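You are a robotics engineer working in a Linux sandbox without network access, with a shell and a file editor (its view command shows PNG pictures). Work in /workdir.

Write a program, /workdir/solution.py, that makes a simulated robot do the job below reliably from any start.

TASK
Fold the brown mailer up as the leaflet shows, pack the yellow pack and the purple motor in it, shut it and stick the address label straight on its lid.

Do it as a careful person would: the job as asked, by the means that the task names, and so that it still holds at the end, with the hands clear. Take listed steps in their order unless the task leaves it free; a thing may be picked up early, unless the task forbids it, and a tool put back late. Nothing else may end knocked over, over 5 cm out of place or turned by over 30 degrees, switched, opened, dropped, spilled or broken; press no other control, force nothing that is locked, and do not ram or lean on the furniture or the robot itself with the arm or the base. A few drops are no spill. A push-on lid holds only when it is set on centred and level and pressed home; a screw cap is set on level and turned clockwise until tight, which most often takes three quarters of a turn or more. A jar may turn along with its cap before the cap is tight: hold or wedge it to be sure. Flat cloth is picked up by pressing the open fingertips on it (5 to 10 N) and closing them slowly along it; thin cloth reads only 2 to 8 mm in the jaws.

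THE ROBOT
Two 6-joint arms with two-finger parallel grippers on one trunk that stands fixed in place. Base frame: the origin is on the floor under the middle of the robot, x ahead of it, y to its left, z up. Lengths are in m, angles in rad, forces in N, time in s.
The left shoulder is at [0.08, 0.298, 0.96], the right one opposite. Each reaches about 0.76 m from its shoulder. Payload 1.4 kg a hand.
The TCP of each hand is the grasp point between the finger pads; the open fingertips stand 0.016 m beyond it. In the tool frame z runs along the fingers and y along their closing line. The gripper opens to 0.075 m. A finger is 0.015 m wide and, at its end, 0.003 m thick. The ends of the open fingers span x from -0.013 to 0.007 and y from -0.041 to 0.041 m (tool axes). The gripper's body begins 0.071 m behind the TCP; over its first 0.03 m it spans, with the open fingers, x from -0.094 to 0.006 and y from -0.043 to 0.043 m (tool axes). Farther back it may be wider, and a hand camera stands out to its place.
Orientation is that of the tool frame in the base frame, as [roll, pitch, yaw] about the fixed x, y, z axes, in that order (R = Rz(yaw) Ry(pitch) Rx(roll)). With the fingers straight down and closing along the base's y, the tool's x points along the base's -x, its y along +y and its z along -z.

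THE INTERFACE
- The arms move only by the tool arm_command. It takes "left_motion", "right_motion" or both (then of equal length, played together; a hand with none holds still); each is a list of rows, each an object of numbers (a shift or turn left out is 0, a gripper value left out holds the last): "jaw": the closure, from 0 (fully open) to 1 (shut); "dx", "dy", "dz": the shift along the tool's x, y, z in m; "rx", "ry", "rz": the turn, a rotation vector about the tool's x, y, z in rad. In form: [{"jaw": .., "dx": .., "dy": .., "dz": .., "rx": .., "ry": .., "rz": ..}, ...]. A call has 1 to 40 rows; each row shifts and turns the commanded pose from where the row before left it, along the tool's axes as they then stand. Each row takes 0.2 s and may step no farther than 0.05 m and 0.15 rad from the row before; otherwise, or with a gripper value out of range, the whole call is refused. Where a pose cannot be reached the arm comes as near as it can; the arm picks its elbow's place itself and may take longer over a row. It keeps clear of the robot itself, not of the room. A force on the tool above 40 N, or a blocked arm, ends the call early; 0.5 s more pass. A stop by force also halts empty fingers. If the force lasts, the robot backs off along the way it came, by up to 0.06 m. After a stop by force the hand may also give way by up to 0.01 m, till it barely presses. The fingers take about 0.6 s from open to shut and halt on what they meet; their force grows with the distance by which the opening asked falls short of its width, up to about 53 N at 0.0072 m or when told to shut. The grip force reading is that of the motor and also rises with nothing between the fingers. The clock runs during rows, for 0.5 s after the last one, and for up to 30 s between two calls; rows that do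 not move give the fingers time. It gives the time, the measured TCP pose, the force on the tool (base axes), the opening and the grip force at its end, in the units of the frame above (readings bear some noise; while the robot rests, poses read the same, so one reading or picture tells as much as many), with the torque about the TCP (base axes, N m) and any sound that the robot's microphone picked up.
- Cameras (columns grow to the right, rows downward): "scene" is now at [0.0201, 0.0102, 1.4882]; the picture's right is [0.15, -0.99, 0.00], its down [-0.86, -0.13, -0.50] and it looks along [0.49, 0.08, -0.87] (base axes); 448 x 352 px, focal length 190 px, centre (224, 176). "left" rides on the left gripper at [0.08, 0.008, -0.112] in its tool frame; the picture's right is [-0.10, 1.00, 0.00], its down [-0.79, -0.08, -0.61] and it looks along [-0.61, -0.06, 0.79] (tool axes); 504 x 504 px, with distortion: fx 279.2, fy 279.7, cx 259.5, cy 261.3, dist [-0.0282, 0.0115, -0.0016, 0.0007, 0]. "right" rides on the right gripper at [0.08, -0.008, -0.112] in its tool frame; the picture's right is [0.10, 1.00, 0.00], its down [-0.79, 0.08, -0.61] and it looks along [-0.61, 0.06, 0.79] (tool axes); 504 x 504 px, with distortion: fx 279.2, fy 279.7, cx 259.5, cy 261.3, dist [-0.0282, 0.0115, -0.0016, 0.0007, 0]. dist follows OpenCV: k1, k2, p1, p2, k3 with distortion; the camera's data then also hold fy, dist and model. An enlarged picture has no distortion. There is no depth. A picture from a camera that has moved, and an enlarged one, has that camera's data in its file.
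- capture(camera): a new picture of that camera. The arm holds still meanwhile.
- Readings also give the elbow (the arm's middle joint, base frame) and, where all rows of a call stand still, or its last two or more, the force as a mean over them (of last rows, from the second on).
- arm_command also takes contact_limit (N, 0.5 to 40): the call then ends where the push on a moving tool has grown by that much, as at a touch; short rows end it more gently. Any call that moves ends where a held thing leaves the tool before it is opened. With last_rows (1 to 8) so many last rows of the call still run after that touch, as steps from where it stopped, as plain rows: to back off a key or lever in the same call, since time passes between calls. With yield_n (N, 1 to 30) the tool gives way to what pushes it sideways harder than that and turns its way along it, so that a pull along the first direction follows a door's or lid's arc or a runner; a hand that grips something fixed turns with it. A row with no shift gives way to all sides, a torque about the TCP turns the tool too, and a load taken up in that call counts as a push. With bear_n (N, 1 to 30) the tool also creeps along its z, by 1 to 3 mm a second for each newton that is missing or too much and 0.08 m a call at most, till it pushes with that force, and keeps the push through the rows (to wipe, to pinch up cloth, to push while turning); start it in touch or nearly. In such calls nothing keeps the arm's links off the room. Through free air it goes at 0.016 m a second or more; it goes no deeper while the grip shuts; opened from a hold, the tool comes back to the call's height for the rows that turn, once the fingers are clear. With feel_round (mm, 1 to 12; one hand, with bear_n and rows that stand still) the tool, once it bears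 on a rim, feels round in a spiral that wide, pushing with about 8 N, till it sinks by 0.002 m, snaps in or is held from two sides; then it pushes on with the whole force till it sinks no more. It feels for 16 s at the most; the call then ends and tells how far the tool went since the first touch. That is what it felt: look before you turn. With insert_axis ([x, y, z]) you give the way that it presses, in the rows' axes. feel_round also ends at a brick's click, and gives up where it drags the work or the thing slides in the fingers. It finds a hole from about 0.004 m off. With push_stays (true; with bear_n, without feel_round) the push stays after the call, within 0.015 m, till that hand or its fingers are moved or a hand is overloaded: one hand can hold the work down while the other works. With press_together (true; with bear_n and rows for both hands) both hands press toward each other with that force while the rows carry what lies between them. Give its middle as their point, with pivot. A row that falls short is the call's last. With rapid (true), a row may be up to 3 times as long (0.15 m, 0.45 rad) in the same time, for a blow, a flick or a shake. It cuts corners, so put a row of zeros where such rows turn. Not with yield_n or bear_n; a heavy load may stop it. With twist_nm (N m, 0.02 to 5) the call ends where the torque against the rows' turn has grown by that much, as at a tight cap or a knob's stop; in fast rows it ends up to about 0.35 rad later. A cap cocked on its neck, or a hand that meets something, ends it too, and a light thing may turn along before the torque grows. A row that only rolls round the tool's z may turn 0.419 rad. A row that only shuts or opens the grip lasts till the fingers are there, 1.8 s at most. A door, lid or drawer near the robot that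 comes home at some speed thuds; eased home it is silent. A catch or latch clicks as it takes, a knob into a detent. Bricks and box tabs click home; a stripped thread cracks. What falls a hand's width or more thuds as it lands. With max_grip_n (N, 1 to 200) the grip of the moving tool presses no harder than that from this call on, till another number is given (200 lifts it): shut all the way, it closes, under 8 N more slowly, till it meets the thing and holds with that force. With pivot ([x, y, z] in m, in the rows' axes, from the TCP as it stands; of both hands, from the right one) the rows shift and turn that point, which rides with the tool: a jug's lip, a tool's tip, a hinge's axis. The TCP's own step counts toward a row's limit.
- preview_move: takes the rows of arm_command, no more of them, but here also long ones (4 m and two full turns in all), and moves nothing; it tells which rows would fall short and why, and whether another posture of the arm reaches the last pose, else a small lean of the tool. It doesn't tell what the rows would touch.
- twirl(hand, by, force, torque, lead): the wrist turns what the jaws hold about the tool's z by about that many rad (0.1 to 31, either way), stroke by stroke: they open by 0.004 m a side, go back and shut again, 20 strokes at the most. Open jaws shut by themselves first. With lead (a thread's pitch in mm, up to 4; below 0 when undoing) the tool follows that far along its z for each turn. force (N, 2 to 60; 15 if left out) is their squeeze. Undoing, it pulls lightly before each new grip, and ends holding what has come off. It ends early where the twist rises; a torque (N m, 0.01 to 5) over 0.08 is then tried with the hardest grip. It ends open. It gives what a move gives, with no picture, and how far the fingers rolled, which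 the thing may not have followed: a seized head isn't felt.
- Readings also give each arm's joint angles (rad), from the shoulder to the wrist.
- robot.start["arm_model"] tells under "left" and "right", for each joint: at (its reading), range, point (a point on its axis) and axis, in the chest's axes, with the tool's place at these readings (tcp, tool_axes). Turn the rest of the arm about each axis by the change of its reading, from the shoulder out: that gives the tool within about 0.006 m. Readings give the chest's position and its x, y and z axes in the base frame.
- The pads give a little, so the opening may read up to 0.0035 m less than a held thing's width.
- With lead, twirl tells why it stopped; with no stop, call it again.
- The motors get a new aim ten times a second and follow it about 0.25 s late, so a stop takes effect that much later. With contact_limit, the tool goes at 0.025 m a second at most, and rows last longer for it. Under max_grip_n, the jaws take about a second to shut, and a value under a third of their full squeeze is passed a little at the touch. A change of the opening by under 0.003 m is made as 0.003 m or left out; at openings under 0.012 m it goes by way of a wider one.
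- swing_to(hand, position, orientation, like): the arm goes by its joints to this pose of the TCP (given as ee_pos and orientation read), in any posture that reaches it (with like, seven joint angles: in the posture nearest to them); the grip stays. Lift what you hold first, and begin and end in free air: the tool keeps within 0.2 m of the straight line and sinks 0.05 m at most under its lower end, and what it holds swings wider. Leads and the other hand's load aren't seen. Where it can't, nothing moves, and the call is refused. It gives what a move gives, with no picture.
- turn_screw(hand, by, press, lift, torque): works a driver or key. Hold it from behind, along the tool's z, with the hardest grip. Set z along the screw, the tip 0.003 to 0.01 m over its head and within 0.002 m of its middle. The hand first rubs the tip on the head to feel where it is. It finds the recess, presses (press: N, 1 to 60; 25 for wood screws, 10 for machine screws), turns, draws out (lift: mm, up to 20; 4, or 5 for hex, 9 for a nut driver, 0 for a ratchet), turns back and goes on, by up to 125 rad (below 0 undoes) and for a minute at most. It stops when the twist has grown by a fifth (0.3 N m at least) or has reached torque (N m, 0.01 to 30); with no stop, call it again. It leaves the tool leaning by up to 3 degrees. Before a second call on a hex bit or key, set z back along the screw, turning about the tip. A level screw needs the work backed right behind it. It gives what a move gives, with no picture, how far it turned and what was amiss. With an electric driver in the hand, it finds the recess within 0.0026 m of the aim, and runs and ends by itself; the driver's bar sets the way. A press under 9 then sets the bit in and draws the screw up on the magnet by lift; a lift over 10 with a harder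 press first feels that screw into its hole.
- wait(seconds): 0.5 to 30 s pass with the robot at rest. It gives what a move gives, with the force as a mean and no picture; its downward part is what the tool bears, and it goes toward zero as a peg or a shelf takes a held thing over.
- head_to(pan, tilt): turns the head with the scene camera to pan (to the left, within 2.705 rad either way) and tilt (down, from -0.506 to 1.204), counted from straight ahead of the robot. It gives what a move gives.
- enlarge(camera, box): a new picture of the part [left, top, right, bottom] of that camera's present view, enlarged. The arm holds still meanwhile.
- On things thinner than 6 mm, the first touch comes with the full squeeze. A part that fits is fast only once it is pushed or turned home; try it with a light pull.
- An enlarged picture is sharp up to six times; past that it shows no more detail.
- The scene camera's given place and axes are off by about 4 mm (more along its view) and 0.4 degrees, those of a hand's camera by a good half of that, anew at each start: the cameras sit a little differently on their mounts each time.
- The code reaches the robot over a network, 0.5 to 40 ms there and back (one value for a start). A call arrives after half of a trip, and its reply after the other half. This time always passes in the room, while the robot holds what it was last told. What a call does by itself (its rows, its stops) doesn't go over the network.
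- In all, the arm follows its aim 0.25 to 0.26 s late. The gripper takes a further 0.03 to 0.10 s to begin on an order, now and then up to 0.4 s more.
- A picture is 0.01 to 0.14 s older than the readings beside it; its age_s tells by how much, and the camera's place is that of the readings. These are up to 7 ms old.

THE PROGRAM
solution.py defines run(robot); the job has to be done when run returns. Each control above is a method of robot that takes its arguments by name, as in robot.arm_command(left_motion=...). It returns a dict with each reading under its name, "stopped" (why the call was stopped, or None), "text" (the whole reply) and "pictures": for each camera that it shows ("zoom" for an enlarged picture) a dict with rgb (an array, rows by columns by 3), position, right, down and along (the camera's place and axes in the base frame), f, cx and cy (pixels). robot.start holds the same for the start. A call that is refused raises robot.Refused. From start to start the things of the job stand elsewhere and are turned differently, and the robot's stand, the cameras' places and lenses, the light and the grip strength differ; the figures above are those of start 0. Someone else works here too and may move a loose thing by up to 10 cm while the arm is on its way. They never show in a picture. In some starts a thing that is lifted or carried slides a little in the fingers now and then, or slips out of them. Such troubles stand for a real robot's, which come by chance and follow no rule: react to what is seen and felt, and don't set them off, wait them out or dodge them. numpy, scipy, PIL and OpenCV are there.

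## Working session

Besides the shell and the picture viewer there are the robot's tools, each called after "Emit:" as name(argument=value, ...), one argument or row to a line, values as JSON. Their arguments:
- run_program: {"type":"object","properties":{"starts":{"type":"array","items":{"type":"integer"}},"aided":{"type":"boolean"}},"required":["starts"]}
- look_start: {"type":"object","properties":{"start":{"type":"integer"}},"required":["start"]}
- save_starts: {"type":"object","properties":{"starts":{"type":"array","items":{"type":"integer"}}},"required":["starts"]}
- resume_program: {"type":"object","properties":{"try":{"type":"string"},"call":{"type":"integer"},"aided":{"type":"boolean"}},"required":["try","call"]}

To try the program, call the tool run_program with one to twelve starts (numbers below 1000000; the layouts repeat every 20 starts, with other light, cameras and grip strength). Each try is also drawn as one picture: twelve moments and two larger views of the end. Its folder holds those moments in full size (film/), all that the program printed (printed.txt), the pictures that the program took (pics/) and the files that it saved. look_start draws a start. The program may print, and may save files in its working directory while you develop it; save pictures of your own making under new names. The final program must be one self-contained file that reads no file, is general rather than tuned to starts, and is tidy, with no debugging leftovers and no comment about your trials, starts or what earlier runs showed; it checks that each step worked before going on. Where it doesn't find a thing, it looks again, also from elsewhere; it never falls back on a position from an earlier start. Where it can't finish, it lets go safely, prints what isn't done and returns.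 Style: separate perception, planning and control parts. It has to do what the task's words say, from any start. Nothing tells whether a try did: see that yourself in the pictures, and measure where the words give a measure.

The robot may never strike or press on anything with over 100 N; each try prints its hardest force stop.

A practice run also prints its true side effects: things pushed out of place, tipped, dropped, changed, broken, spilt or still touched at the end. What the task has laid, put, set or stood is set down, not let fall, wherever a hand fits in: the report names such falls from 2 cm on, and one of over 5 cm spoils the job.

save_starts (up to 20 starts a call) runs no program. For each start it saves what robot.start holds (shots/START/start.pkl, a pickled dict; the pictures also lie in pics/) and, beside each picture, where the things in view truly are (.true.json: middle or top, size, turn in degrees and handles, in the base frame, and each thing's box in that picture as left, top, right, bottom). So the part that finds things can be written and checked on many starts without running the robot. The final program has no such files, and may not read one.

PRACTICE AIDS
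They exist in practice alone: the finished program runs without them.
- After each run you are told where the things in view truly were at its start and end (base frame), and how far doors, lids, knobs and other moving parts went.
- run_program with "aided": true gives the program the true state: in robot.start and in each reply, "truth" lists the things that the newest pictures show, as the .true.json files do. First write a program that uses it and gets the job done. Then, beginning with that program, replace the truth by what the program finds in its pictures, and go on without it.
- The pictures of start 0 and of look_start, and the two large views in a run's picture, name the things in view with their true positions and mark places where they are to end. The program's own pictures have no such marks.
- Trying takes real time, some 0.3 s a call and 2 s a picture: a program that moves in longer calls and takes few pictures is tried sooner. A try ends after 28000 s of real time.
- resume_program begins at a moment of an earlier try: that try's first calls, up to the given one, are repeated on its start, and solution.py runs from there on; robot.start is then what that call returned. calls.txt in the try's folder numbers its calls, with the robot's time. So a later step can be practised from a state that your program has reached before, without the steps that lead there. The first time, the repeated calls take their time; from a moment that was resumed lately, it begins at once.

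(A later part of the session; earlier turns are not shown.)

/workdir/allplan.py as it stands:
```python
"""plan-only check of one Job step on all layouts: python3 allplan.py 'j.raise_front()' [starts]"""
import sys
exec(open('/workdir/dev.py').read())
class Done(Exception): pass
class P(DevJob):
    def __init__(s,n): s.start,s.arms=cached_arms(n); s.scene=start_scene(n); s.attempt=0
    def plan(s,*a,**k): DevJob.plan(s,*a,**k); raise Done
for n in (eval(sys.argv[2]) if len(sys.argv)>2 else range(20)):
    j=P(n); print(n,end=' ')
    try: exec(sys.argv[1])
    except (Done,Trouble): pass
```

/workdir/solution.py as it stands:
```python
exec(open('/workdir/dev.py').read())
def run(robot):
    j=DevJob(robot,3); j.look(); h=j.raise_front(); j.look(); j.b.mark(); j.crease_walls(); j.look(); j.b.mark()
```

```bash
cd /workdir && ls && wc -l src/*.py dev.py dry.py allplan.py
```

```text
allplan.py
cal3.pkl
cal9.pkl
dev.py
dry.py
exp.py
kin.py
last.sh
mont.py
o3.py
o4.py
o5.py
o6.py
o7.py
old
pics
runs
shots
sol_main.py
solution.py
src
start0
t2.py
t3.py
t4.py
t5.py
t6.py
top.py
v
vis0.py
  124 src/a_geom.py
   98 src/b_arm.py
   58 src/c_box.py
  133 src/d_clear.py
  129 src/e_plan.py
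  148 src/f_ctrl.py
   60 src/g_moves.py
  158 src/h_job.py
   83 dev.py
   30 dry.py
   11 allplan.py
 1032 total
```

```bash
cd /workdir && cat src/a_geom.py src/b_arm.py src/c_box.py src/d_clear.py
```

```text
import numpy as np
import cv2
from scipy.ndimage import map_coordinates
from scipy.optimize import least_squares
from scipy.spatial.transform import Rotation

HANDS = ("left", "right")
X, Y, Z = np.eye(3)
rad = np.radians


# ======================================================================================
# Geometry
# ======================================================================================
def other_than(hand):
    return HANDS[hand == "left"]


def unit(v):
    v = np.asarray(v, float)
    return v / np.linalg.norm(v)


def cross(a, b):
    return np.array([a[1] * b[2] - a[2] * b[1], a[2] * b[0] - a[0] * b[2], a[0] * b[1] - a[1] * b[0]])


def rot(turn):
    """Rotation matrix of a rotation vector, or of a stack of them."""
    turn = np.asarray(turn, float)
    return cv2.Rodrigues(turn)[0] if turn.ndim == 1 else Rotation.from_rotvec(turn).as_matrix()


def rotvec(R):
    w = 0.5 * np.array([R[2, 1] - R[1, 2], R[0, 2] - R[2, 0], R[1, 0] - R[0, 1]])
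    s, c = np.sqrt(w @ w), 0.5 * (R[0, 0] + R[1, 1] + R[2, 2] - 1)
    if c < -0.9:
        return Rotation.from_matrix(R).as_rotvec()
    return w if s < 1e-9 else w * np.arctan2(s, c) / s


def dot(a, b):
    return (a * b).sum(-1)


def vec(x, y, z):
    return np.stack(np.broadcast_arrays(x, y, z), -1).astype(float)


def turned(R, v):
    return (R @ np.asarray(v, float)[..., None])[..., 0]


def pose(p=(0, 0, 0), R=np.eye(3)):
    """A 4 x 4 pose, or a stack of them."""
    T = np.zeros(np.broadcast_shapes(np.shape(p)[:-1], np.shape(R)[:-2]) + (4, 4))
    T[..., :3, :3], T[..., :3, 3], T[..., 3, 3] = R, p, 1
    return T


def twist(x):
    """Pose of a shift followed by a rotation vector."""
    return pose(x[:3], rot(x[3:6]))


def inv(T):
    R = np.swapaxes(T[..., :3, :3], -1, -2)
    return pose(-turned(R, T[..., :3, 3]), R)


def apply(T, P):
    """Points carried by a pose; a stack of poses gives a stack of point sets."""
    P = np.asarray(P, float)
    if P.ndim == 1:
        return T[..., :3, :3] @ P + T[..., :3, 3]
    return P @ np.swapaxes(T[..., :3, :3], -1, -2) + T[..., None, :3, 3]


def turn_about(point, turn):
    R = rot(turn)
    return pose(point - turned(R, point), R)


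def shifted(T, d):
    return pose(T[..., :3, 3] + d, T[..., :3, :3])


def blend(A, B, s, point=(0, 0, 0)):
    """The pose a share s of the way from A to B, with the given tool point going straight."""
    R = A[:3, :3] @ rot(s * rotvec(A[:3, :3].T @ B[:3, :3]))
    return pose((1 - s) * apply(A, point) + s * apply(B, point) - R @ point, R)


def axes(z, x=None, y=None):
    """Tool axes with the fingers along z and the tool's x (or y) as near as can be to the given way."""
    z = unit(z)
    x = cross(y, z) if x is None else np.asarray(x, float)
    x = unit(x - z * (x @ z))
    return np.column_stack([x, cross(z, x), z])


def wrap(a):
    return (a + np.pi) % (2 * np.pi) - np.pi


def yaw_of(T):
    return np.arctan2(T[1, 0], T[0, 0])


def sin(degrees):
    return np.sin(rad(degrees))


def cos(degrees):
    return np.cos(rad(degrees))


def aim(heading, tilt, roll):
    """Tool axes, fingers down: the tool's x toward `roll`, then the tips swung toward `heading` (degrees)."""
    upright = np.stack([vec(cos(roll), sin(roll), 0), vec(sin(roll), -cos(roll), 0), vec(0, 0, -1 + 0 * roll)], -1)
    return rot(vec(sin(heading) * rad(tilt), -cos(heading) * rad(tilt), 0)) @ upright


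DOWN = aim(0, 0, 180)


# ======================================================================================
# Arm model
# ======================================================================================
JOINTS = [0, 1, 3, 4, 5, 6]
SHOULDER_OUT, UPPER_ARM, FOREARM, FOREARM_BEND, WRIST = 0.02, 0.264, 0.2522, 0.2402, 0.074
TCP_FROM_WRIST = np.array([0.044, 0, 0.1663])
LINK_MASS = np.array([0, 1.4, 1.0, 0.45, 0.4, 0.75])
JOINT_FLEX = rad([0, 0.05, 0.06, 0.4, 0.6, 0.3])      # rad per N m, beyond the encoders
JOINT_STIFFNESS = np.array([80.0, 80.0, 80.0, 10.0, 10.0, 10.0])


class Arm:
    """Kinematics of one arm: as its motors read it, and as it truly stands after calibration.

    All methods take one pose or set of joint angles, or a stack of them."""

    def __init__(self, start, hand):
        model = start["arm_model"][hand]
        self.hand, self.side = hand, 1.0 if hand == "left" else -1.0
        self.range = np.array(model["range"])[JOINTS]
        self.base = np.r_[model["point"][0][:2], model["point"][1][2]] + start["chest position"]
        self.set_errors(np.zeros(18))

    def set_errors(self, x):
        """x: six joint offsets, the twist of the arm's foot and that of its camera on the mount."""
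        self.errors = np.array(x)
        foot = pose(self.base - 0.041 * Z)
        self.offset, self.foot, self.mount = self.errors[:6], foot @ twist(x[6:12]) @ inv(foot), twist(x[12:18])

    def chain(self, q):
        """Tool pose, joint points and joint axes at these joint angles."""
        q, s = np.moveaxis(np.asarray(q, float), -1, 0)[..., None], self.side
        out = np.cos(q[0]) * X - s * np.sin(q[0]) * Y
        across = np.cross(Z, out)
        along = lambda pitch: np.sin(pitch) * out + np.cos(pitch) * Z
        shoulder = self.base + SHOULDER_OUT * out
        elbow = shoulder + UPPER_ARM * along(q[1])
        knuckle = elbow + FOREARM * along(q[1] + q[2] - FOREARM_BEND)
        ahead, below = along(q[1] + q[2] + q[3]), along(q[1] + q[2] + q[3] + np.pi / 2)
        wrist = knuckle + WRIST * ahead
        z = np.sin(q[4]) * ahead - s * np.cos(q[4]) * across
        x = np.cos(q[5]) * below - s * np.sin(q[5]) * np.cross(z, below)
        R = np.stack([x, np.cross(z, x), z], -1)
        points = np.stack([self.base + 0 * out, shoulder, elbow, knuckle, wrist, wrist], -2)
        spins = np.stack([0 * out - s * Z, across, across, across, -s * below, -s * z], -2)
        return pose(wrist + R @ TCP_FROM_WRIST, R), points, spins

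    def solve(self, T):
        """Joint angles of the bare chain for a pose; out of reach, the elbow's lies under its range."""
        s, x, z = self.side, T[..., :3, 0], T[..., :3, 2]
        wrist = T[..., :3, 3] - T[..., :3, :3] @ TCP_FROM_WRIST - self.base
        yaw = np.arctan2(wrist[..., 1], wrist[..., 0])
        out = np.cos(yaw)[..., None] * X + np.sin(yaw)[..., None] * Y
        pitch = np.arctan2(-z[..., 2], dot(z, out)) + np.pi / 2
        pitch = np.where(pitch < 0, pitch + 2 * np.pi, pitch)
        below = np.cos(pitch)[..., None] * out - np.sin(pitch)[..., None] * Z
        r, h = dot(wrist, out) - SHOULDER_OUT - WRIST * np.sin(pitch), wrist[..., 2] - WRIST * np.cos(pitch)
        c = (r * r + h * h - UPPER_ARM ** 2 - FOREARM ** 2) / (2 * UPPER_ARM * FOREARM)
        bend = np.arccos(np.clip(c, -1, 1))
        q1 = np.arctan2(r, h) - np.arctan2(FOREARM * np.sin(bend), UPPER_ARM + FOREARM * np.cos(bend))
        q2 = bend + FOREARM_BEND - np.maximum(c - 1, 0) * 10
        return np.stack([-s * yaw, q1, q2, pitch - q1 - q2, np.arccos(np.clip(-s * dot(z, np.cross(Z, out)), -1, 1)),
                         np.arctan2(-s * dot(x, np.cross(z, below)), dot(x, below))], -1)

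    def sag(self, q):
        """How far the links' weight bends each joint beyond its reading."""
        T, P, A = self.chain(q)
        com = np.concatenate([P[..., :1, :], (P[..., 1:5, :] + P[..., 2:, :]) / 2,
                              (T @ [-0.044, 0, -0.09, 1])[..., None, :3]], -2)
        beyond = np.triu(np.ones((6, 6))) * LINK_MASS
        lever = beyond @ com - beyond.sum(1)[:, None] * P
        return JOINT_FLEX * 9.81 * (A[..., 1] * lever[..., 0] - A[..., 0] * lever[..., 1])

    def true_pose(self, q):
        return self.foot @ self.chain(q + self.offset + self.sag(q))[0]

    def joints_for(self, T):
        """Motor readings at which the tool truly stands at T."""
        q = self.solve(inv(self.foot) @ T) - self.offset
        return q - self.sag(q - self.sag(q))

    def slack(self, q):
        """How far, in rad, these joint angles lie inside the range in which the arm works well."""
        low = np.maximum(self.range[:, 0], [-2, -0.15, 0.55, -2, 0.3, -3])
        high = np.minimum(self.range[:, 1], [2, 2, 2.8, 2, np.pi - 0.3, 3])
        return np.minimum(q - low, high - q).min(-1)

    def torques(self, q, force, point):
        """Joint torques with which the tool pushes with this force at a tool point."""
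        T, P, A = self.chain(q + self.offset)
        reach = (turned(T[..., :3, :3], point) + T[..., :3, 3])[..., None, :] - P
        return turned(np.cross(A, reach), force)

    def lead(self, q, force, point):
        """How far the motors' aim must lead for such a push."""
        return self.torques(q, force, point) * (1 / JOINT_STIFFNESS + JOINT_FLEX)


# ======================================================================================
# The mailer: its panels, in the frame of its base (x to the right, y to the lid, z up)
# ======================================================================================
CARD = 0.003
BACK_CREASE = np.array([0, 0.0515, 0])
HINGES = {"base": None, "front": ("base", (0, -0.0515, 0), -X), "back": ("base", (0, 0.0515, 0), X),
          "lid": ("back", (0, 0.1165, 0), X), "tuck": ("lid", (0, 0.216, 0), X)}


def both_halves(half):
    return np.array(half + [(-u, v) for u, v in half[::-1]])


OUTLINES = {"base": both_halves([(0.083, -0.0515), (0.083, 0.0515)]),
            "front": both_halves([(0.080, -0.1165), (0.080, -0.0515)]),
            "back": both_halves([(0.080, 0.0515), (0.080, 0.1165)]),
            "lid": both_halves([(0.0724, 0.1165), (0.0724, 0.216)]),
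            "tuck": both_halves([(0.068, 0.216), (0.067, 0.255), (0.062, 0.269), (0.050, 0.275)])}
EAR = np.array([(0.080, 0.0545), (0.1272, 0.0545), (0.1272, 0.099), (0.103, 0.1135), (0.080, 0.1135)])
for side, tag in ((-1, "L"), (1, "R")):
    for name, parent, crease, outline in (
            ("front_ear", "front", 0.080, EAR * (1, -1)), ("back_ear", "back", 0.080, EAR),
            ("outer", "base", 0.083, [(0.083, -0.053), (0.148, -0.053), (0.148, 0.053), (0.083, 0.053)]),
            ("top", "outer" + tag, 0.148, [(0.148, -0.049), (0.155, -0.049), (0.155, 0.049), (0.148, 0.049)]),
            ("inner", "top" + tag, 0.155, [(0.155, -0.049), (0.2182, -0.0455), (0.2182, 0.0455), (0.155, 0.049)]),
            ("wing", "lid", 0.0724, [(0.0724, 0.118), (0.095, 0.124), (0.115, 0.140), (0.128, 0.162), (0.128, 0.19),
                                     (0.0724, 0.209)])):
        HINGES[name + tag] = (parent, (side * crease, 0, 0), -side * Y)
        OUTLINES[name + tag] = np.array(outline) * (side, 1)


def panel_pose(name, angles):
    """Carries points of the flat blank to where they lie on this panel at these fold angles (degrees)."""
    if name == "base":
        return np.eye(4)
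    parent, point, axis = HINGES[name]
    return panel_pose(parent, angles) @ turn_about(np.array(point), axis * rad(angles.get(name, 0.0)))


def inside_outline(outline, P, margin=0.0):
    edge = np.roll(outline, -1, 0) - outline
    normal = np.c_[edge[:, 1], -edge[:, 0]] / np.linalg.norm(edge, axis=1)[:, None]
    normal *= np.sign(dot(normal, outline - outline.mean(0)))[:, None]
    return (P[..., :2] @ normal.T - dot(normal, outline)).max(-1) < margin


def spread_over(outline, gap=0.009):
    """Points along the rim of a panel and over its face."""
    rim = [np.linspace(a, b, int(np.linalg.norm(b - a) / gap) + 1, endpoint=False)
           for a, b in zip(outline, np.roll(outline, -1, 0))]
    grid = np.stack(np.meshgrid(*[np.arange(a, b, 1.6 * gap) for a, b in zip(outline.min(0), outline.max(0))]), -1)
    P = np.vstack(rim + [grid[inside_outline(outline, grid, -0.006)]])
    return np.c_[P, np.zeros(len(P))]


PANEL_POINTS = {name: spread_over(outline) for name, outline in OUTLINES.items()}


# ======================================================================================
# Planning: room for the arms
# ======================================================================================
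TIP = np.array([0, 0, 0.016])
FULL_OPENING, FINGER_END, FINGER_LENGTH, FINGER_SPREAD, FINGER_WEDGE = 0.075, 0.003, 0.087, 0.93, 0.30
# Balls that cover the wrist and the forearm: how far along the link from the knuckle, how far off it, radius.
WRIST_BALLS = np.array([(0.076, -0.004, 0.032), (0.069, 0.077, 0.03), (0.04, 0.045, 0.028)])
FOREARM_BALLS = np.array([(-0.005, 0, 0.046), (0.04, 0.012, 0.037), (0.088, 0.028, 0.052), (0.14, 0.03, 0.046),
                          (0.19, 0.02, 0.048), (0.243, 0.019, 0.072)])
BALL_RADIUS = np.r_[WRIST_BALLS[:, 2], FOREARM_BALLS[:, 2]]
TRUNK_FRONT, TRUNK_TOP = 0.17, 0.865
PLENTY, WANTED_ROOM = 0.03, 0.02


def hand_room(P, opening, tips_may_touch=True):
    """Room between points (in the tool frame) and the hand."""
    P = P.astype(np.float32)
    x, y, s = P[..., 0], np.abs(P[..., 1]), 0.016 - P[..., 2]
    across = y - np.float32(opening / 2)
    finger = np.maximum(np.maximum(np.maximum(-s, s - FINGER_LENGTH), x - 0.007),
                        np.maximum((-0.01 - FINGER_SPREAD * s - x) * 0.73,
                                   np.maximum((across - FINGER_END - FINGER_WEDGE * s) * 0.96, -across)))
    if tips_may_touch:
        finger += np.clip(0.014 - 0.3 * s, 0, 0.014) * (1 + np.maximum(finger, 0) / 0.004)
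    body = np.maximum(np.maximum(np.abs(x + 0.044) - 0.05, y - 0.044), np.abs(s - 0.102) - 0.015)
    housing = np.maximum(np.hypot(x + 0.044, y) - 0.032, np.abs(s - 0.16) - 0.05)
    camera = np.sqrt((x - 0.082) ** 2 + y * y + (s - 0.132) ** 2) - 0.026
    stalk = np.maximum(np.hypot(y, s - 0.136) - 0.012, np.abs(x - 0.03) - 0.05)
    return np.minimum(np.minimum(finger, body), np.minimum(np.minimum(housing, camera), stalk))


def finger_corners(opening, s):
    """The outer corners of both fingers, s behind their ends."""
    return [(0.007 - k * (0.017 + FINGER_SPREAD * s), sign * (opening / 2 + FINGER_END + FINGER_WEDGE * s), 0.016 - s)
            for k in (0, 1) for sign in (-1, 1)]


def hand_points(opening):
    """Points on the surface of a hand, in the tool frame."""
    P = [p for s in (0, 0.02, 0.04, 0.06, 0.08) for p in finger_corners(opening, s)]
    P += [(x, y, z) for x in (-0.094, -0.044, 0.006) for y in (-0.044, 0, 0.044) for z in (-0.071, -0.101)]
    P += [(0.032 * cos(a) - 0.044, 0.032 * sin(a), z) for a in range(0, 360, 60) for z in (-0.13, -0.17)]
    P += [(0.082 + 0.017 * a, 0.02 * b, -0.116 + 0.017 * c) for a in (-1, 1) for b in (-1, 1) for c in (-1, 1)]
    return np.array(P + [(0.02, 0, -0.12), (0.05, 0, -0.12)])


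class Limb:
    """An arm and its hand at a stack of joint angles: where it truly is, or where the robot takes it to be."""

    def __init__(self, arm, q, opening, truly=True):
        self.q, self.opening = q, opening
        foot = arm.foot if truly else np.eye(4)
        T, P, A = arm.chain(q + arm.offset * truly)
        self.T = foot @ T
        elbow, knuckle, wrist, across = P[:, 2], P[:, 3], P[:, 4], A[:, 1]
        ahead, back = (wrist - knuckle) / WRIST, (elbow - knuckle) / FOREARM
        self.balls = apply(foot, knuckle[:, None] + np.hstack([
            WRIST_BALLS[:, :2] @ np.stack([ahead, np.cross(ahead, across)], 1),
            FOREARM_BALLS[:, :2] @ np.stack([back, np.cross(across, back)], 1)]))
        self.points = apply(self.T, hand_points(opening))

    def room_to_points(self, P, tips_may_touch=True):
        if not len(P):
            return np.full(len(self.q), PLENTY)
        balls = self.balls
        apart = dot(balls, balls)[..., None] - 2 * balls @ P.T + dot(P, P)
        return np.minimum(hand_room(apply(inv(self.T), P), self.opening, tips_may_touch).min(-1),
                          (np.sqrt(np.abs(apart.min(-1))) - BALL_RADIUS).min(-1))

    def room_to_floor(self, z):
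        tips = np.clip(0.02 - 0.4 * (TIP[2] - hand_points(self.opening)[:, 2]), 0, 1)
        return np.minimum((self.points[..., 2] + tips).min(-1), (self.balls[..., 2] - BALL_RADIUS).min(-1)) - z

    def room_to_trunk(self):
        away = lambda P: np.hypot(np.maximum(P[..., 0] - TRUNK_FRONT, 0), np.maximum(P[..., 2] - TRUNK_TOP, 0))
        return np.minimum(away(self.points).min(-1), (away(self.balls) - BALL_RADIUS)[:, :5].min(-1))

    def room_to_limb(self, other):
        apart = self.balls[:, :, None] - other.balls[:, None]
        room = [(np.sqrt(dot(apart, apart)) - BALL_RADIUS - BALL_RADIUS[:, None]).min((1, 2))]
        for a, b in ((self, other), (other, self)):
            into = inv(a.T)
            room += [hand_room(apply(into, b.points), a.opening, False).min(-1) + 0.004,
                     (hand_room(apply(into, b.balls), a.opening, False) - BALL_RADIUS).min(-1)]
        return np.min(room, 0) - 0.002

    def pierces(self, panel, outline):
        """Whether a finger goes through the panel that lies at this pose."""
        into = inv(panel) @ self.T
        a, b = (apply(into, finger_corners(self.opening, s)) for s in (0.012, FINGER_LENGTH))
        share = a[..., 2] / (a[..., 2] - b[..., 2] + 1e-12)
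        return ((share > 0) & (share < 1) & inside_outline(outline, a + share[..., None] * (b - a), -0.002)).any(-1)


def block_points(T, size, gap=0.016):
    """Points on the sides and the top of a block whose middle is at pose T."""
    grid = np.stack(np.meshgrid(*[np.linspace(-0.5, 0.5, int(s / gap) + 2) for s in size]), -1).reshape(-1, 3)
    return apply(T, grid[(np.abs(grid[:, :2]).max(1) > 0.499) | (grid[:, 2] > 0.499)] * size)


class Scene:
    """What is known of the workplace: the mailer's pose and fold angles, and the blocks around it."""

    def __init__(self, box, angles, blocks, floor):
        self.box, self.angles, self.blocks, self.floor = box, dict(angles), dict(blocks), floor

    def but(self, box=None, **angles):
        return Scene(self.box if box is None else box, {**self.angles, **angles}, self.blocks, self.floor)

    def laid_flat(self):
        """The scene once the base, if it stands tipped about its back crease, is pressed down."""
        level = pose(np.r_[apply(self.box, BACK_CREASE)[:2], self.floor], rot(Z * yaw_of(self.box)))
        return self.but(level @ pose(-BACK_CREASE))

    def panel(self, name):
        return self.box @ panel_pose(name, self.angles)

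    def room(self, limb, touched=(), tips_may_touch=True):
        """Room of a limb to all but the other arm; the fingers may lie against the touched things."""
        room = np.minimum(limb.room_to_floor(self.floor), limb.room_to_trunk())
        near, apart = [np.zeros((0, 3))], [np.zeros((0, 3))]
        for name, P in PANEL_POINTS.items():
            panel = self.panel(name)
            P = apply(panel, P)
            P = P[P[:, 2] > self.floor + 0.004]
            (near if name in touched else apart).append(P)
            if len(P) and name not in touched:
                room = np.where(limb.pierces(panel, OUTLINES[name]), np.minimum(room, -0.005), room)
        apart += [block_points(*block) for name, block in self.blocks.items() if name not in touched]
        room = np.minimum(room, limb.room_to_points(np.vstack(apart), tips_may_touch))
        return np.minimum(room, limb.room_to_points(np.vstack(near)) + 0.012)
```

```bash
cd /workdir && cat src/e_plan.py src/f_ctrl.py
```

```text
# ======================================================================================
# Planning: hand poses for a piece of work, and routes between them
# ======================================================================================
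class Way:
    """A place for a point of the tool, the tool's axes, the jaws' opening and the push, in the base frame."""

    def __init__(self, T, opening=0.0, point=TIP, force=(0, 0, 0)):
        self.T, self.opening, self.point, self.force = T, opening, np.asarray(point, float), np.asarray(force, float)

    def pushing(self, force):
        return Way(self.T, self.opening, self.point, force)

    def opened(self, opening):
        return Way(self.T, opening, self.point, self.force)

    def moved(self, shift):
        return Way(shifted(self.T, shift), self.opening, self.point)

    def backed(self, distance):
        return self.moved(-distance * self.T[..., :3, 2])


def way(frame, place, R, opening=0.0, point=TIP, force=(0, 0, 0)):
    """A Way that is given in another frame."""
    return Way(frame @ pose(np.asarray(place) - turned(R, point), R), opening, point, turned(frame[..., :3, :3], force))


class Stage:
    """One moment of a piece of work: the scene then, the hands' ways and what their fingers touch."""

    def __init__(self, scene, ways, touched=()):
        self.scene, self.ways, self.touched = scene, ways, touched


def leeway(arms, stages, cost, limit=np.inf):
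    """For each candidate: the least room (m) that the arms have in these stages, and its cost with that of the
    tight places added. Candidates whose cost passes the limit are given up."""
    count, joints = len(cost), {}
    least, cost = np.full(count, PLENTY), cost.copy()

    def weigh(which, room):
        least[which] = np.minimum(least[which], room)
        cost[which] += np.maximum(WANTED_ROOM - room, 0) ** 3 / WANTED_ROOM ** 2

    for stage in stages:
        for hand, w in stage.ways.items():
            if w not in joints:
                arm = arms[hand]
                q = np.broadcast_to(arm.solve(inv(arm.foot) @ w.T) - arm.offset, (count, 6))
                joints[w] = [q, q + arm.lead(q, w.force, w.point) if w.force.any() else q]
                weigh(slice(None), 0.004 + 0.08 * np.min([arm.slack(q) for q in joints[w]], 0))
    limit = min(limit, np.sort(cost)[:300][-1])
    for stage in stages:
        alive = np.flatnonzero(cost <= limit)
        if not len(alive):
            break
        limbs = {hand: [Limb(arms[hand], q[alive], w.opening, truly) for q, truly in zip(joints[w], (True, False))]
                 for hand, w in stage.ways.items()}
        for true, aimed in limbs.values():
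            weigh(alive, np.minimum(stage.scene.room(true, stage.touched), aimed.room_to_trunk()))
        if len(limbs) == 2:
            weigh(alive, np.min([a.room_to_limb(b) for a, b in zip(limbs["left"], limbs["right"])], 0))
    return least, np.where(cost <= limit, cost, cost + 1)


def choose(arms, stages_of, ranges, dislike=None, seed=0, rounds=16, count=160, kept=16):
    """Breeds values in these ranges at which the stages leave the arms room: gives them, that room and the cost."""
    rng = np.random.default_rng(seed)
    low, high = np.array(list(ranges.values()), float).T
    values = rng.uniform(low, high, (1200, len(low)))
    best = np.zeros((0, len(low) + 2))
    for turn in range(rounds):
        given = dict(zip(ranges, values.T))
        least, cost = leeway(arms, stages_of(**given), np.zeros(len(values)) + (dislike(**given) if dislike else 0),
                             best[-1, -1] if turn else np.inf)
        best = np.vstack([best, np.c_[values, least, cost]])
        best = best[np.argsort(best[:, -1])[:kept]]
        a, b, c = best[rng.integers(kept, size=(3, count)), :-2]
        step = rng.normal(size=a.shape) * (high - low) * 10 ** rng.uniform(-1.7, -0.5, (count, 1))
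        values = a + (b - c) * rng.uniform(-0.4, 0.6, (count, 1)).clip(0) + step * (rng.uniform(size=a.shape) < 0.35)
        values = np.clip(values, low, high)
    return dict(zip(ranges, best[0])), best[0, -2], best[0, -1]


JOINT_REACH = np.array([0.45, 0.45, 0.4, 0.3, 0.22, 0.15])     # m of hand travel per rad, roughly


def joint_line(a, b, step=0.025):
    return np.linspace(a, b, int(np.linalg.norm((b - a) * JOINT_REACH) / step) + 2)


def route(arm, scene, start, goal, opening, other, load=None):
    """Joint angles that lead from start to goal clear of the scene and the other limb, or None."""
    def room(q):
        limb = Limb(arm, q, opening)
        least = np.minimum(scene.room(limb, tips_may_touch=False), limb.room_to_limb(other))
        return np.minimum(least, limb.points[..., 2].min(-1) - scene.floor - (load or 0))

    ends = room(np.array([start, goal]))

    def free(q):
        wanted = 0.02
        for end, there in zip((start, goal), ends):
            wanted = np.minimum(wanted, there - 0.002 + 0.12 * np.linalg.norm((q - end) * JOINT_REACH, axis=1))
        return room(q) >= wanted

    def joined(a, b):
        return free(joint_line(a, b)).all()

    if joined(start, goal):
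        return [goal]
    rng = np.random.default_rng(0)
    trees = [[[start]], [[goal]]]
    for spread in (0.08, 0.12, 0.16, 0.2, 0.25, 0.3):
        vias = start + rng.uniform(size=(400, 1)) * (goal - start) + rng.normal(size=(400, 6)) * spread / JOINT_REACH / 2
        vias = vias[arm.slack(vias) > 0.05]
        vias = vias[free(vias)]
        detour = sum(np.linalg.norm((vias - end) * JOINT_REACH, axis=1) for end in (start, goal))
        for via in vias[np.argsort(detour)][:25]:
            paths = []
            for tree in trees:
                nearest = sorted(tree[1:], key=lambda path: np.linalg.norm((path[-1] - via) * JOINT_REACH))[:2]
                paths.append(next((path + [via] for path in tree[:1] + nearest if joined(path[-1], via)), None))
                tree += [paths[-1]] if paths[-1] else []
            if all(paths):
                return paths[0][1:] + paths[1][-2::-1]
    return None


# ======================================================================================
# Control: moving the hands
# ======================================================================================
class Trouble(Exception):
    """A step did not go as planned."""


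class Hands:
    """Turns ways into the robot's rows, allowing for the arms' errors and softness."""

    def __init__(self, robot, arms):
        self.robot, self.arms, self.reading = robot, arms, robot.start
        self.commanded, self.way, self.bias = {}, {}, {}
        for hand in HANDS:
            self.take_as_it_stands(hand, self.opening(hand))

    def call(self, control, **arguments):
        reply = getattr(self.robot, control)(**arguments)
        if "left_ee_pos" in reply:
            self.reading = reply
        return reply

    def joints(self, hand):
        return np.array(self.reading[hand + "_joint angles"])[JOINTS]

    def opening(self, hand):
        return float(self.reading[hand + "_opening"])

    def pose(self, hand):
        arm, q, w = self.arms[hand], self.joints(hand), self.way.get(hand)
        return arm.true_pose(q - JOINT_FLEX * arm.torques(q, w.force, w.point) if w else q)

    def limb(self, hand):
        return Limb(self.arms[hand], self.joints(hand)[None], self.opening(hand))

    def miss(self, hand):
        """From where the tool's working point should be to where it is."""
        w = self.way[hand]
        return apply(self.pose(hand), w.point) - apply(w.T, w.point)

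    def take_as_it_stands(self, hand, opening):
        turn = Rotation.from_euler("xyz", self.reading[hand + "_orientation"]).as_matrix()
        self.commanded[hand] = pose(self.reading[hand + "_ee_pos"], turn)
        self.way[hand], self.bias[hand] = Way(self.pose(hand), opening), np.zeros(3)

    def _row(self, hand, q, opening):
        if self.arms[hand].slack(q) < -0.05:
            raise Trouble(f"the {hand} hand cannot reach")
        step = inv(self.commanded[hand]) @ self.arms[hand].chain(q)[0]
        step = np.r_[step[:3, 3], rotvec(step[:3, :3])]
        step *= min(1, 0.049 / (np.linalg.norm(step[:3]) + 1e-9), 0.148 / (np.linalg.norm(step[3:]) + 1e-9))
        self.commanded[hand] = self.commanded[hand] @ twist(step)
        return dict(zip(("dx", "dy", "dz", "rx", "ry", "rz"), step.tolist()),
                    jaw=float(np.clip(1 - opening / FULL_OPENING, 0, 1)))

    def _play(self, rows, **options):
        count = max(map(len, rows.values()))
        for first in range(0, count, 40):
            reply = self.call("arm_command", **options, **{
                hand + "_motion": (own + [{}] * count)[first:min(first + 40, count)] for hand, own in rows.items()})
            if reply["stopped"] or "out of reach" in reply["text"]:
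                for hand in rows:
                    self.take_as_it_stands(hand, self.way[hand].opening)
                raise Trouble(reply["stopped"] or reply["text"].split("out of reach")[1][:150])

    def go(self, ways, step=0.03, **options):
        """Takes each hand through its list of ways; the hands pass their n-th ways together."""
        rows = {hand: [] for hand in ways}
        before = dict(self.commanded), dict(self.way)
        try:
            for k in range(max(map(len, ways.values()))):
                legs = {hand: (self.way[hand], own[k]) for hand, own in ways.items() if k < len(own)}
                count = max(self._rows_needed(a, b, step) for a, b in legs.values())
                for hand, (a, b) in legs.items():
                    arm = self.arms[hand]
                    for share in np.arange(1, count + 1) / count:
                        q = arm.joints_for(shifted(blend(a.T, b.T, share, b.point), self.bias[hand]))
                        lead = (1 - share) * arm.lead(q, a.force, a.point) + share * arm.lead(q, b.force, b.point)
                        rows[hand].append(self._row(hand, q + lead, b.opening))
                    self.way[hand] = b
        except Trouble:
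            self.commanded, self.way = before
            raise
        self._play(rows, **options)

    @staticmethod
    def _rows_needed(a, b, step):
        return int(np.ceil(max(0.5, np.linalg.norm(apply(a.T, b.point) - apply(b.T, b.point)) / step,
                               np.linalg.norm(a.T[:3, 3] - b.T[:3, 3]) / 0.035, np.linalg.norm(a.force - b.force) / 3,
                               np.linalg.norm(rotvec(a.T[:3, :3].T @ b.T[:3, :3])) / 0.12,
                               abs(a.opening - b.opening) / 0.02) - 1e-6))

    def settle(self, hand, within=0.001):
        """In free air: aims past the way by what the joints' friction leaves."""
        for _ in range(3):
            miss = self.miss(hand)
            if np.linalg.norm(miss) < within or np.linalg.norm(self.bias[hand]) > 0.008:
                return
            self.bias[hand] = self.bias[hand] - np.clip(miss, -0.004, 0.004)
            self.go({hand: [self.way[hand]]})

    def _joint_path(self, hand, goal, scene, other, load):
        """Joint angles, a row apart, that take a hand to a way through free air."""
        arm = self.arms[hand]
        q, there = arm.solve(self.commanded[hand]), arm.joints_for(goal.T)
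        vias = route(arm, scene, q, there, goal.opening, other, load) if arm.slack(there) > -0.04 else None
        if vias is None:
            return None
        path = []
        for via in vias:
            T = arm.chain(np.linspace(q, via, 100))[0]
            steps = inv(T[:-1]) @ T[1:]
            rows = np.r_[0, np.cumsum(np.maximum(np.linalg.norm(steps[:, :3, 3], axis=1) / 0.047,
                                                 Rotation.from_matrix(steps[:, :3, :3]).magnitude() / 0.143))]
            shares = np.interp(np.linspace(0, rows[-1], int(rows[-1]) + 2), rows, np.linspace(0, 1, 100))[1:]
            path += [q + share * (via - q) for share in shares]
            q = via
        return np.array(path + [there])

    def travel(self, goals, scene, load=None):
        """Takes hands to their ways through free air: together where they keep apart, else one by one."""
        for order in (list(goals), list(goals)[::-1]):
            limbs, paths = {hand: self.limb(hand) for hand in HANDS}, {}
            for hand in order:
                paths[hand] = self._joint_path(hand, goals[hand], scene, limbs[other_than(hand)], load)
                if paths[hand] is None:
                    break
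                limbs[hand] = Limb(self.arms[hand], paths[hand][-1:], goals[hand].opening)
            else:
                break
        else:
            raise Trouble("no free route for the " + " and ".join(goals) + " hand")
        delay = 0
        while len(order) == 2 and delay < len(paths[order[0]]):
            time = np.arange(max(len(paths[order[0]]), len(paths[order[1]]) + delay))
            a, b = (Limb(self.arms[hand], paths[hand][np.clip(time - late, 0, len(paths[hand]) - 1)], FULL_OPENING)
                    for hand, late in zip(order, (0, delay)))
            room = a.room_to_limb(b)
            if room.min() >= min(0.03, room[0] - 0.002, room[-1] - 0.002):
                break
            delay += 3
        rows = {hand: [{}] * late + [self._row(hand, q, goals[hand].opening) for q in paths[hand]]
                for hand, late in zip(order, (0, delay))}
        for hand in goals:
            self.way[hand], self.bias[hand] = goals[hand], np.zeros(3)
        self._play(rows)
```

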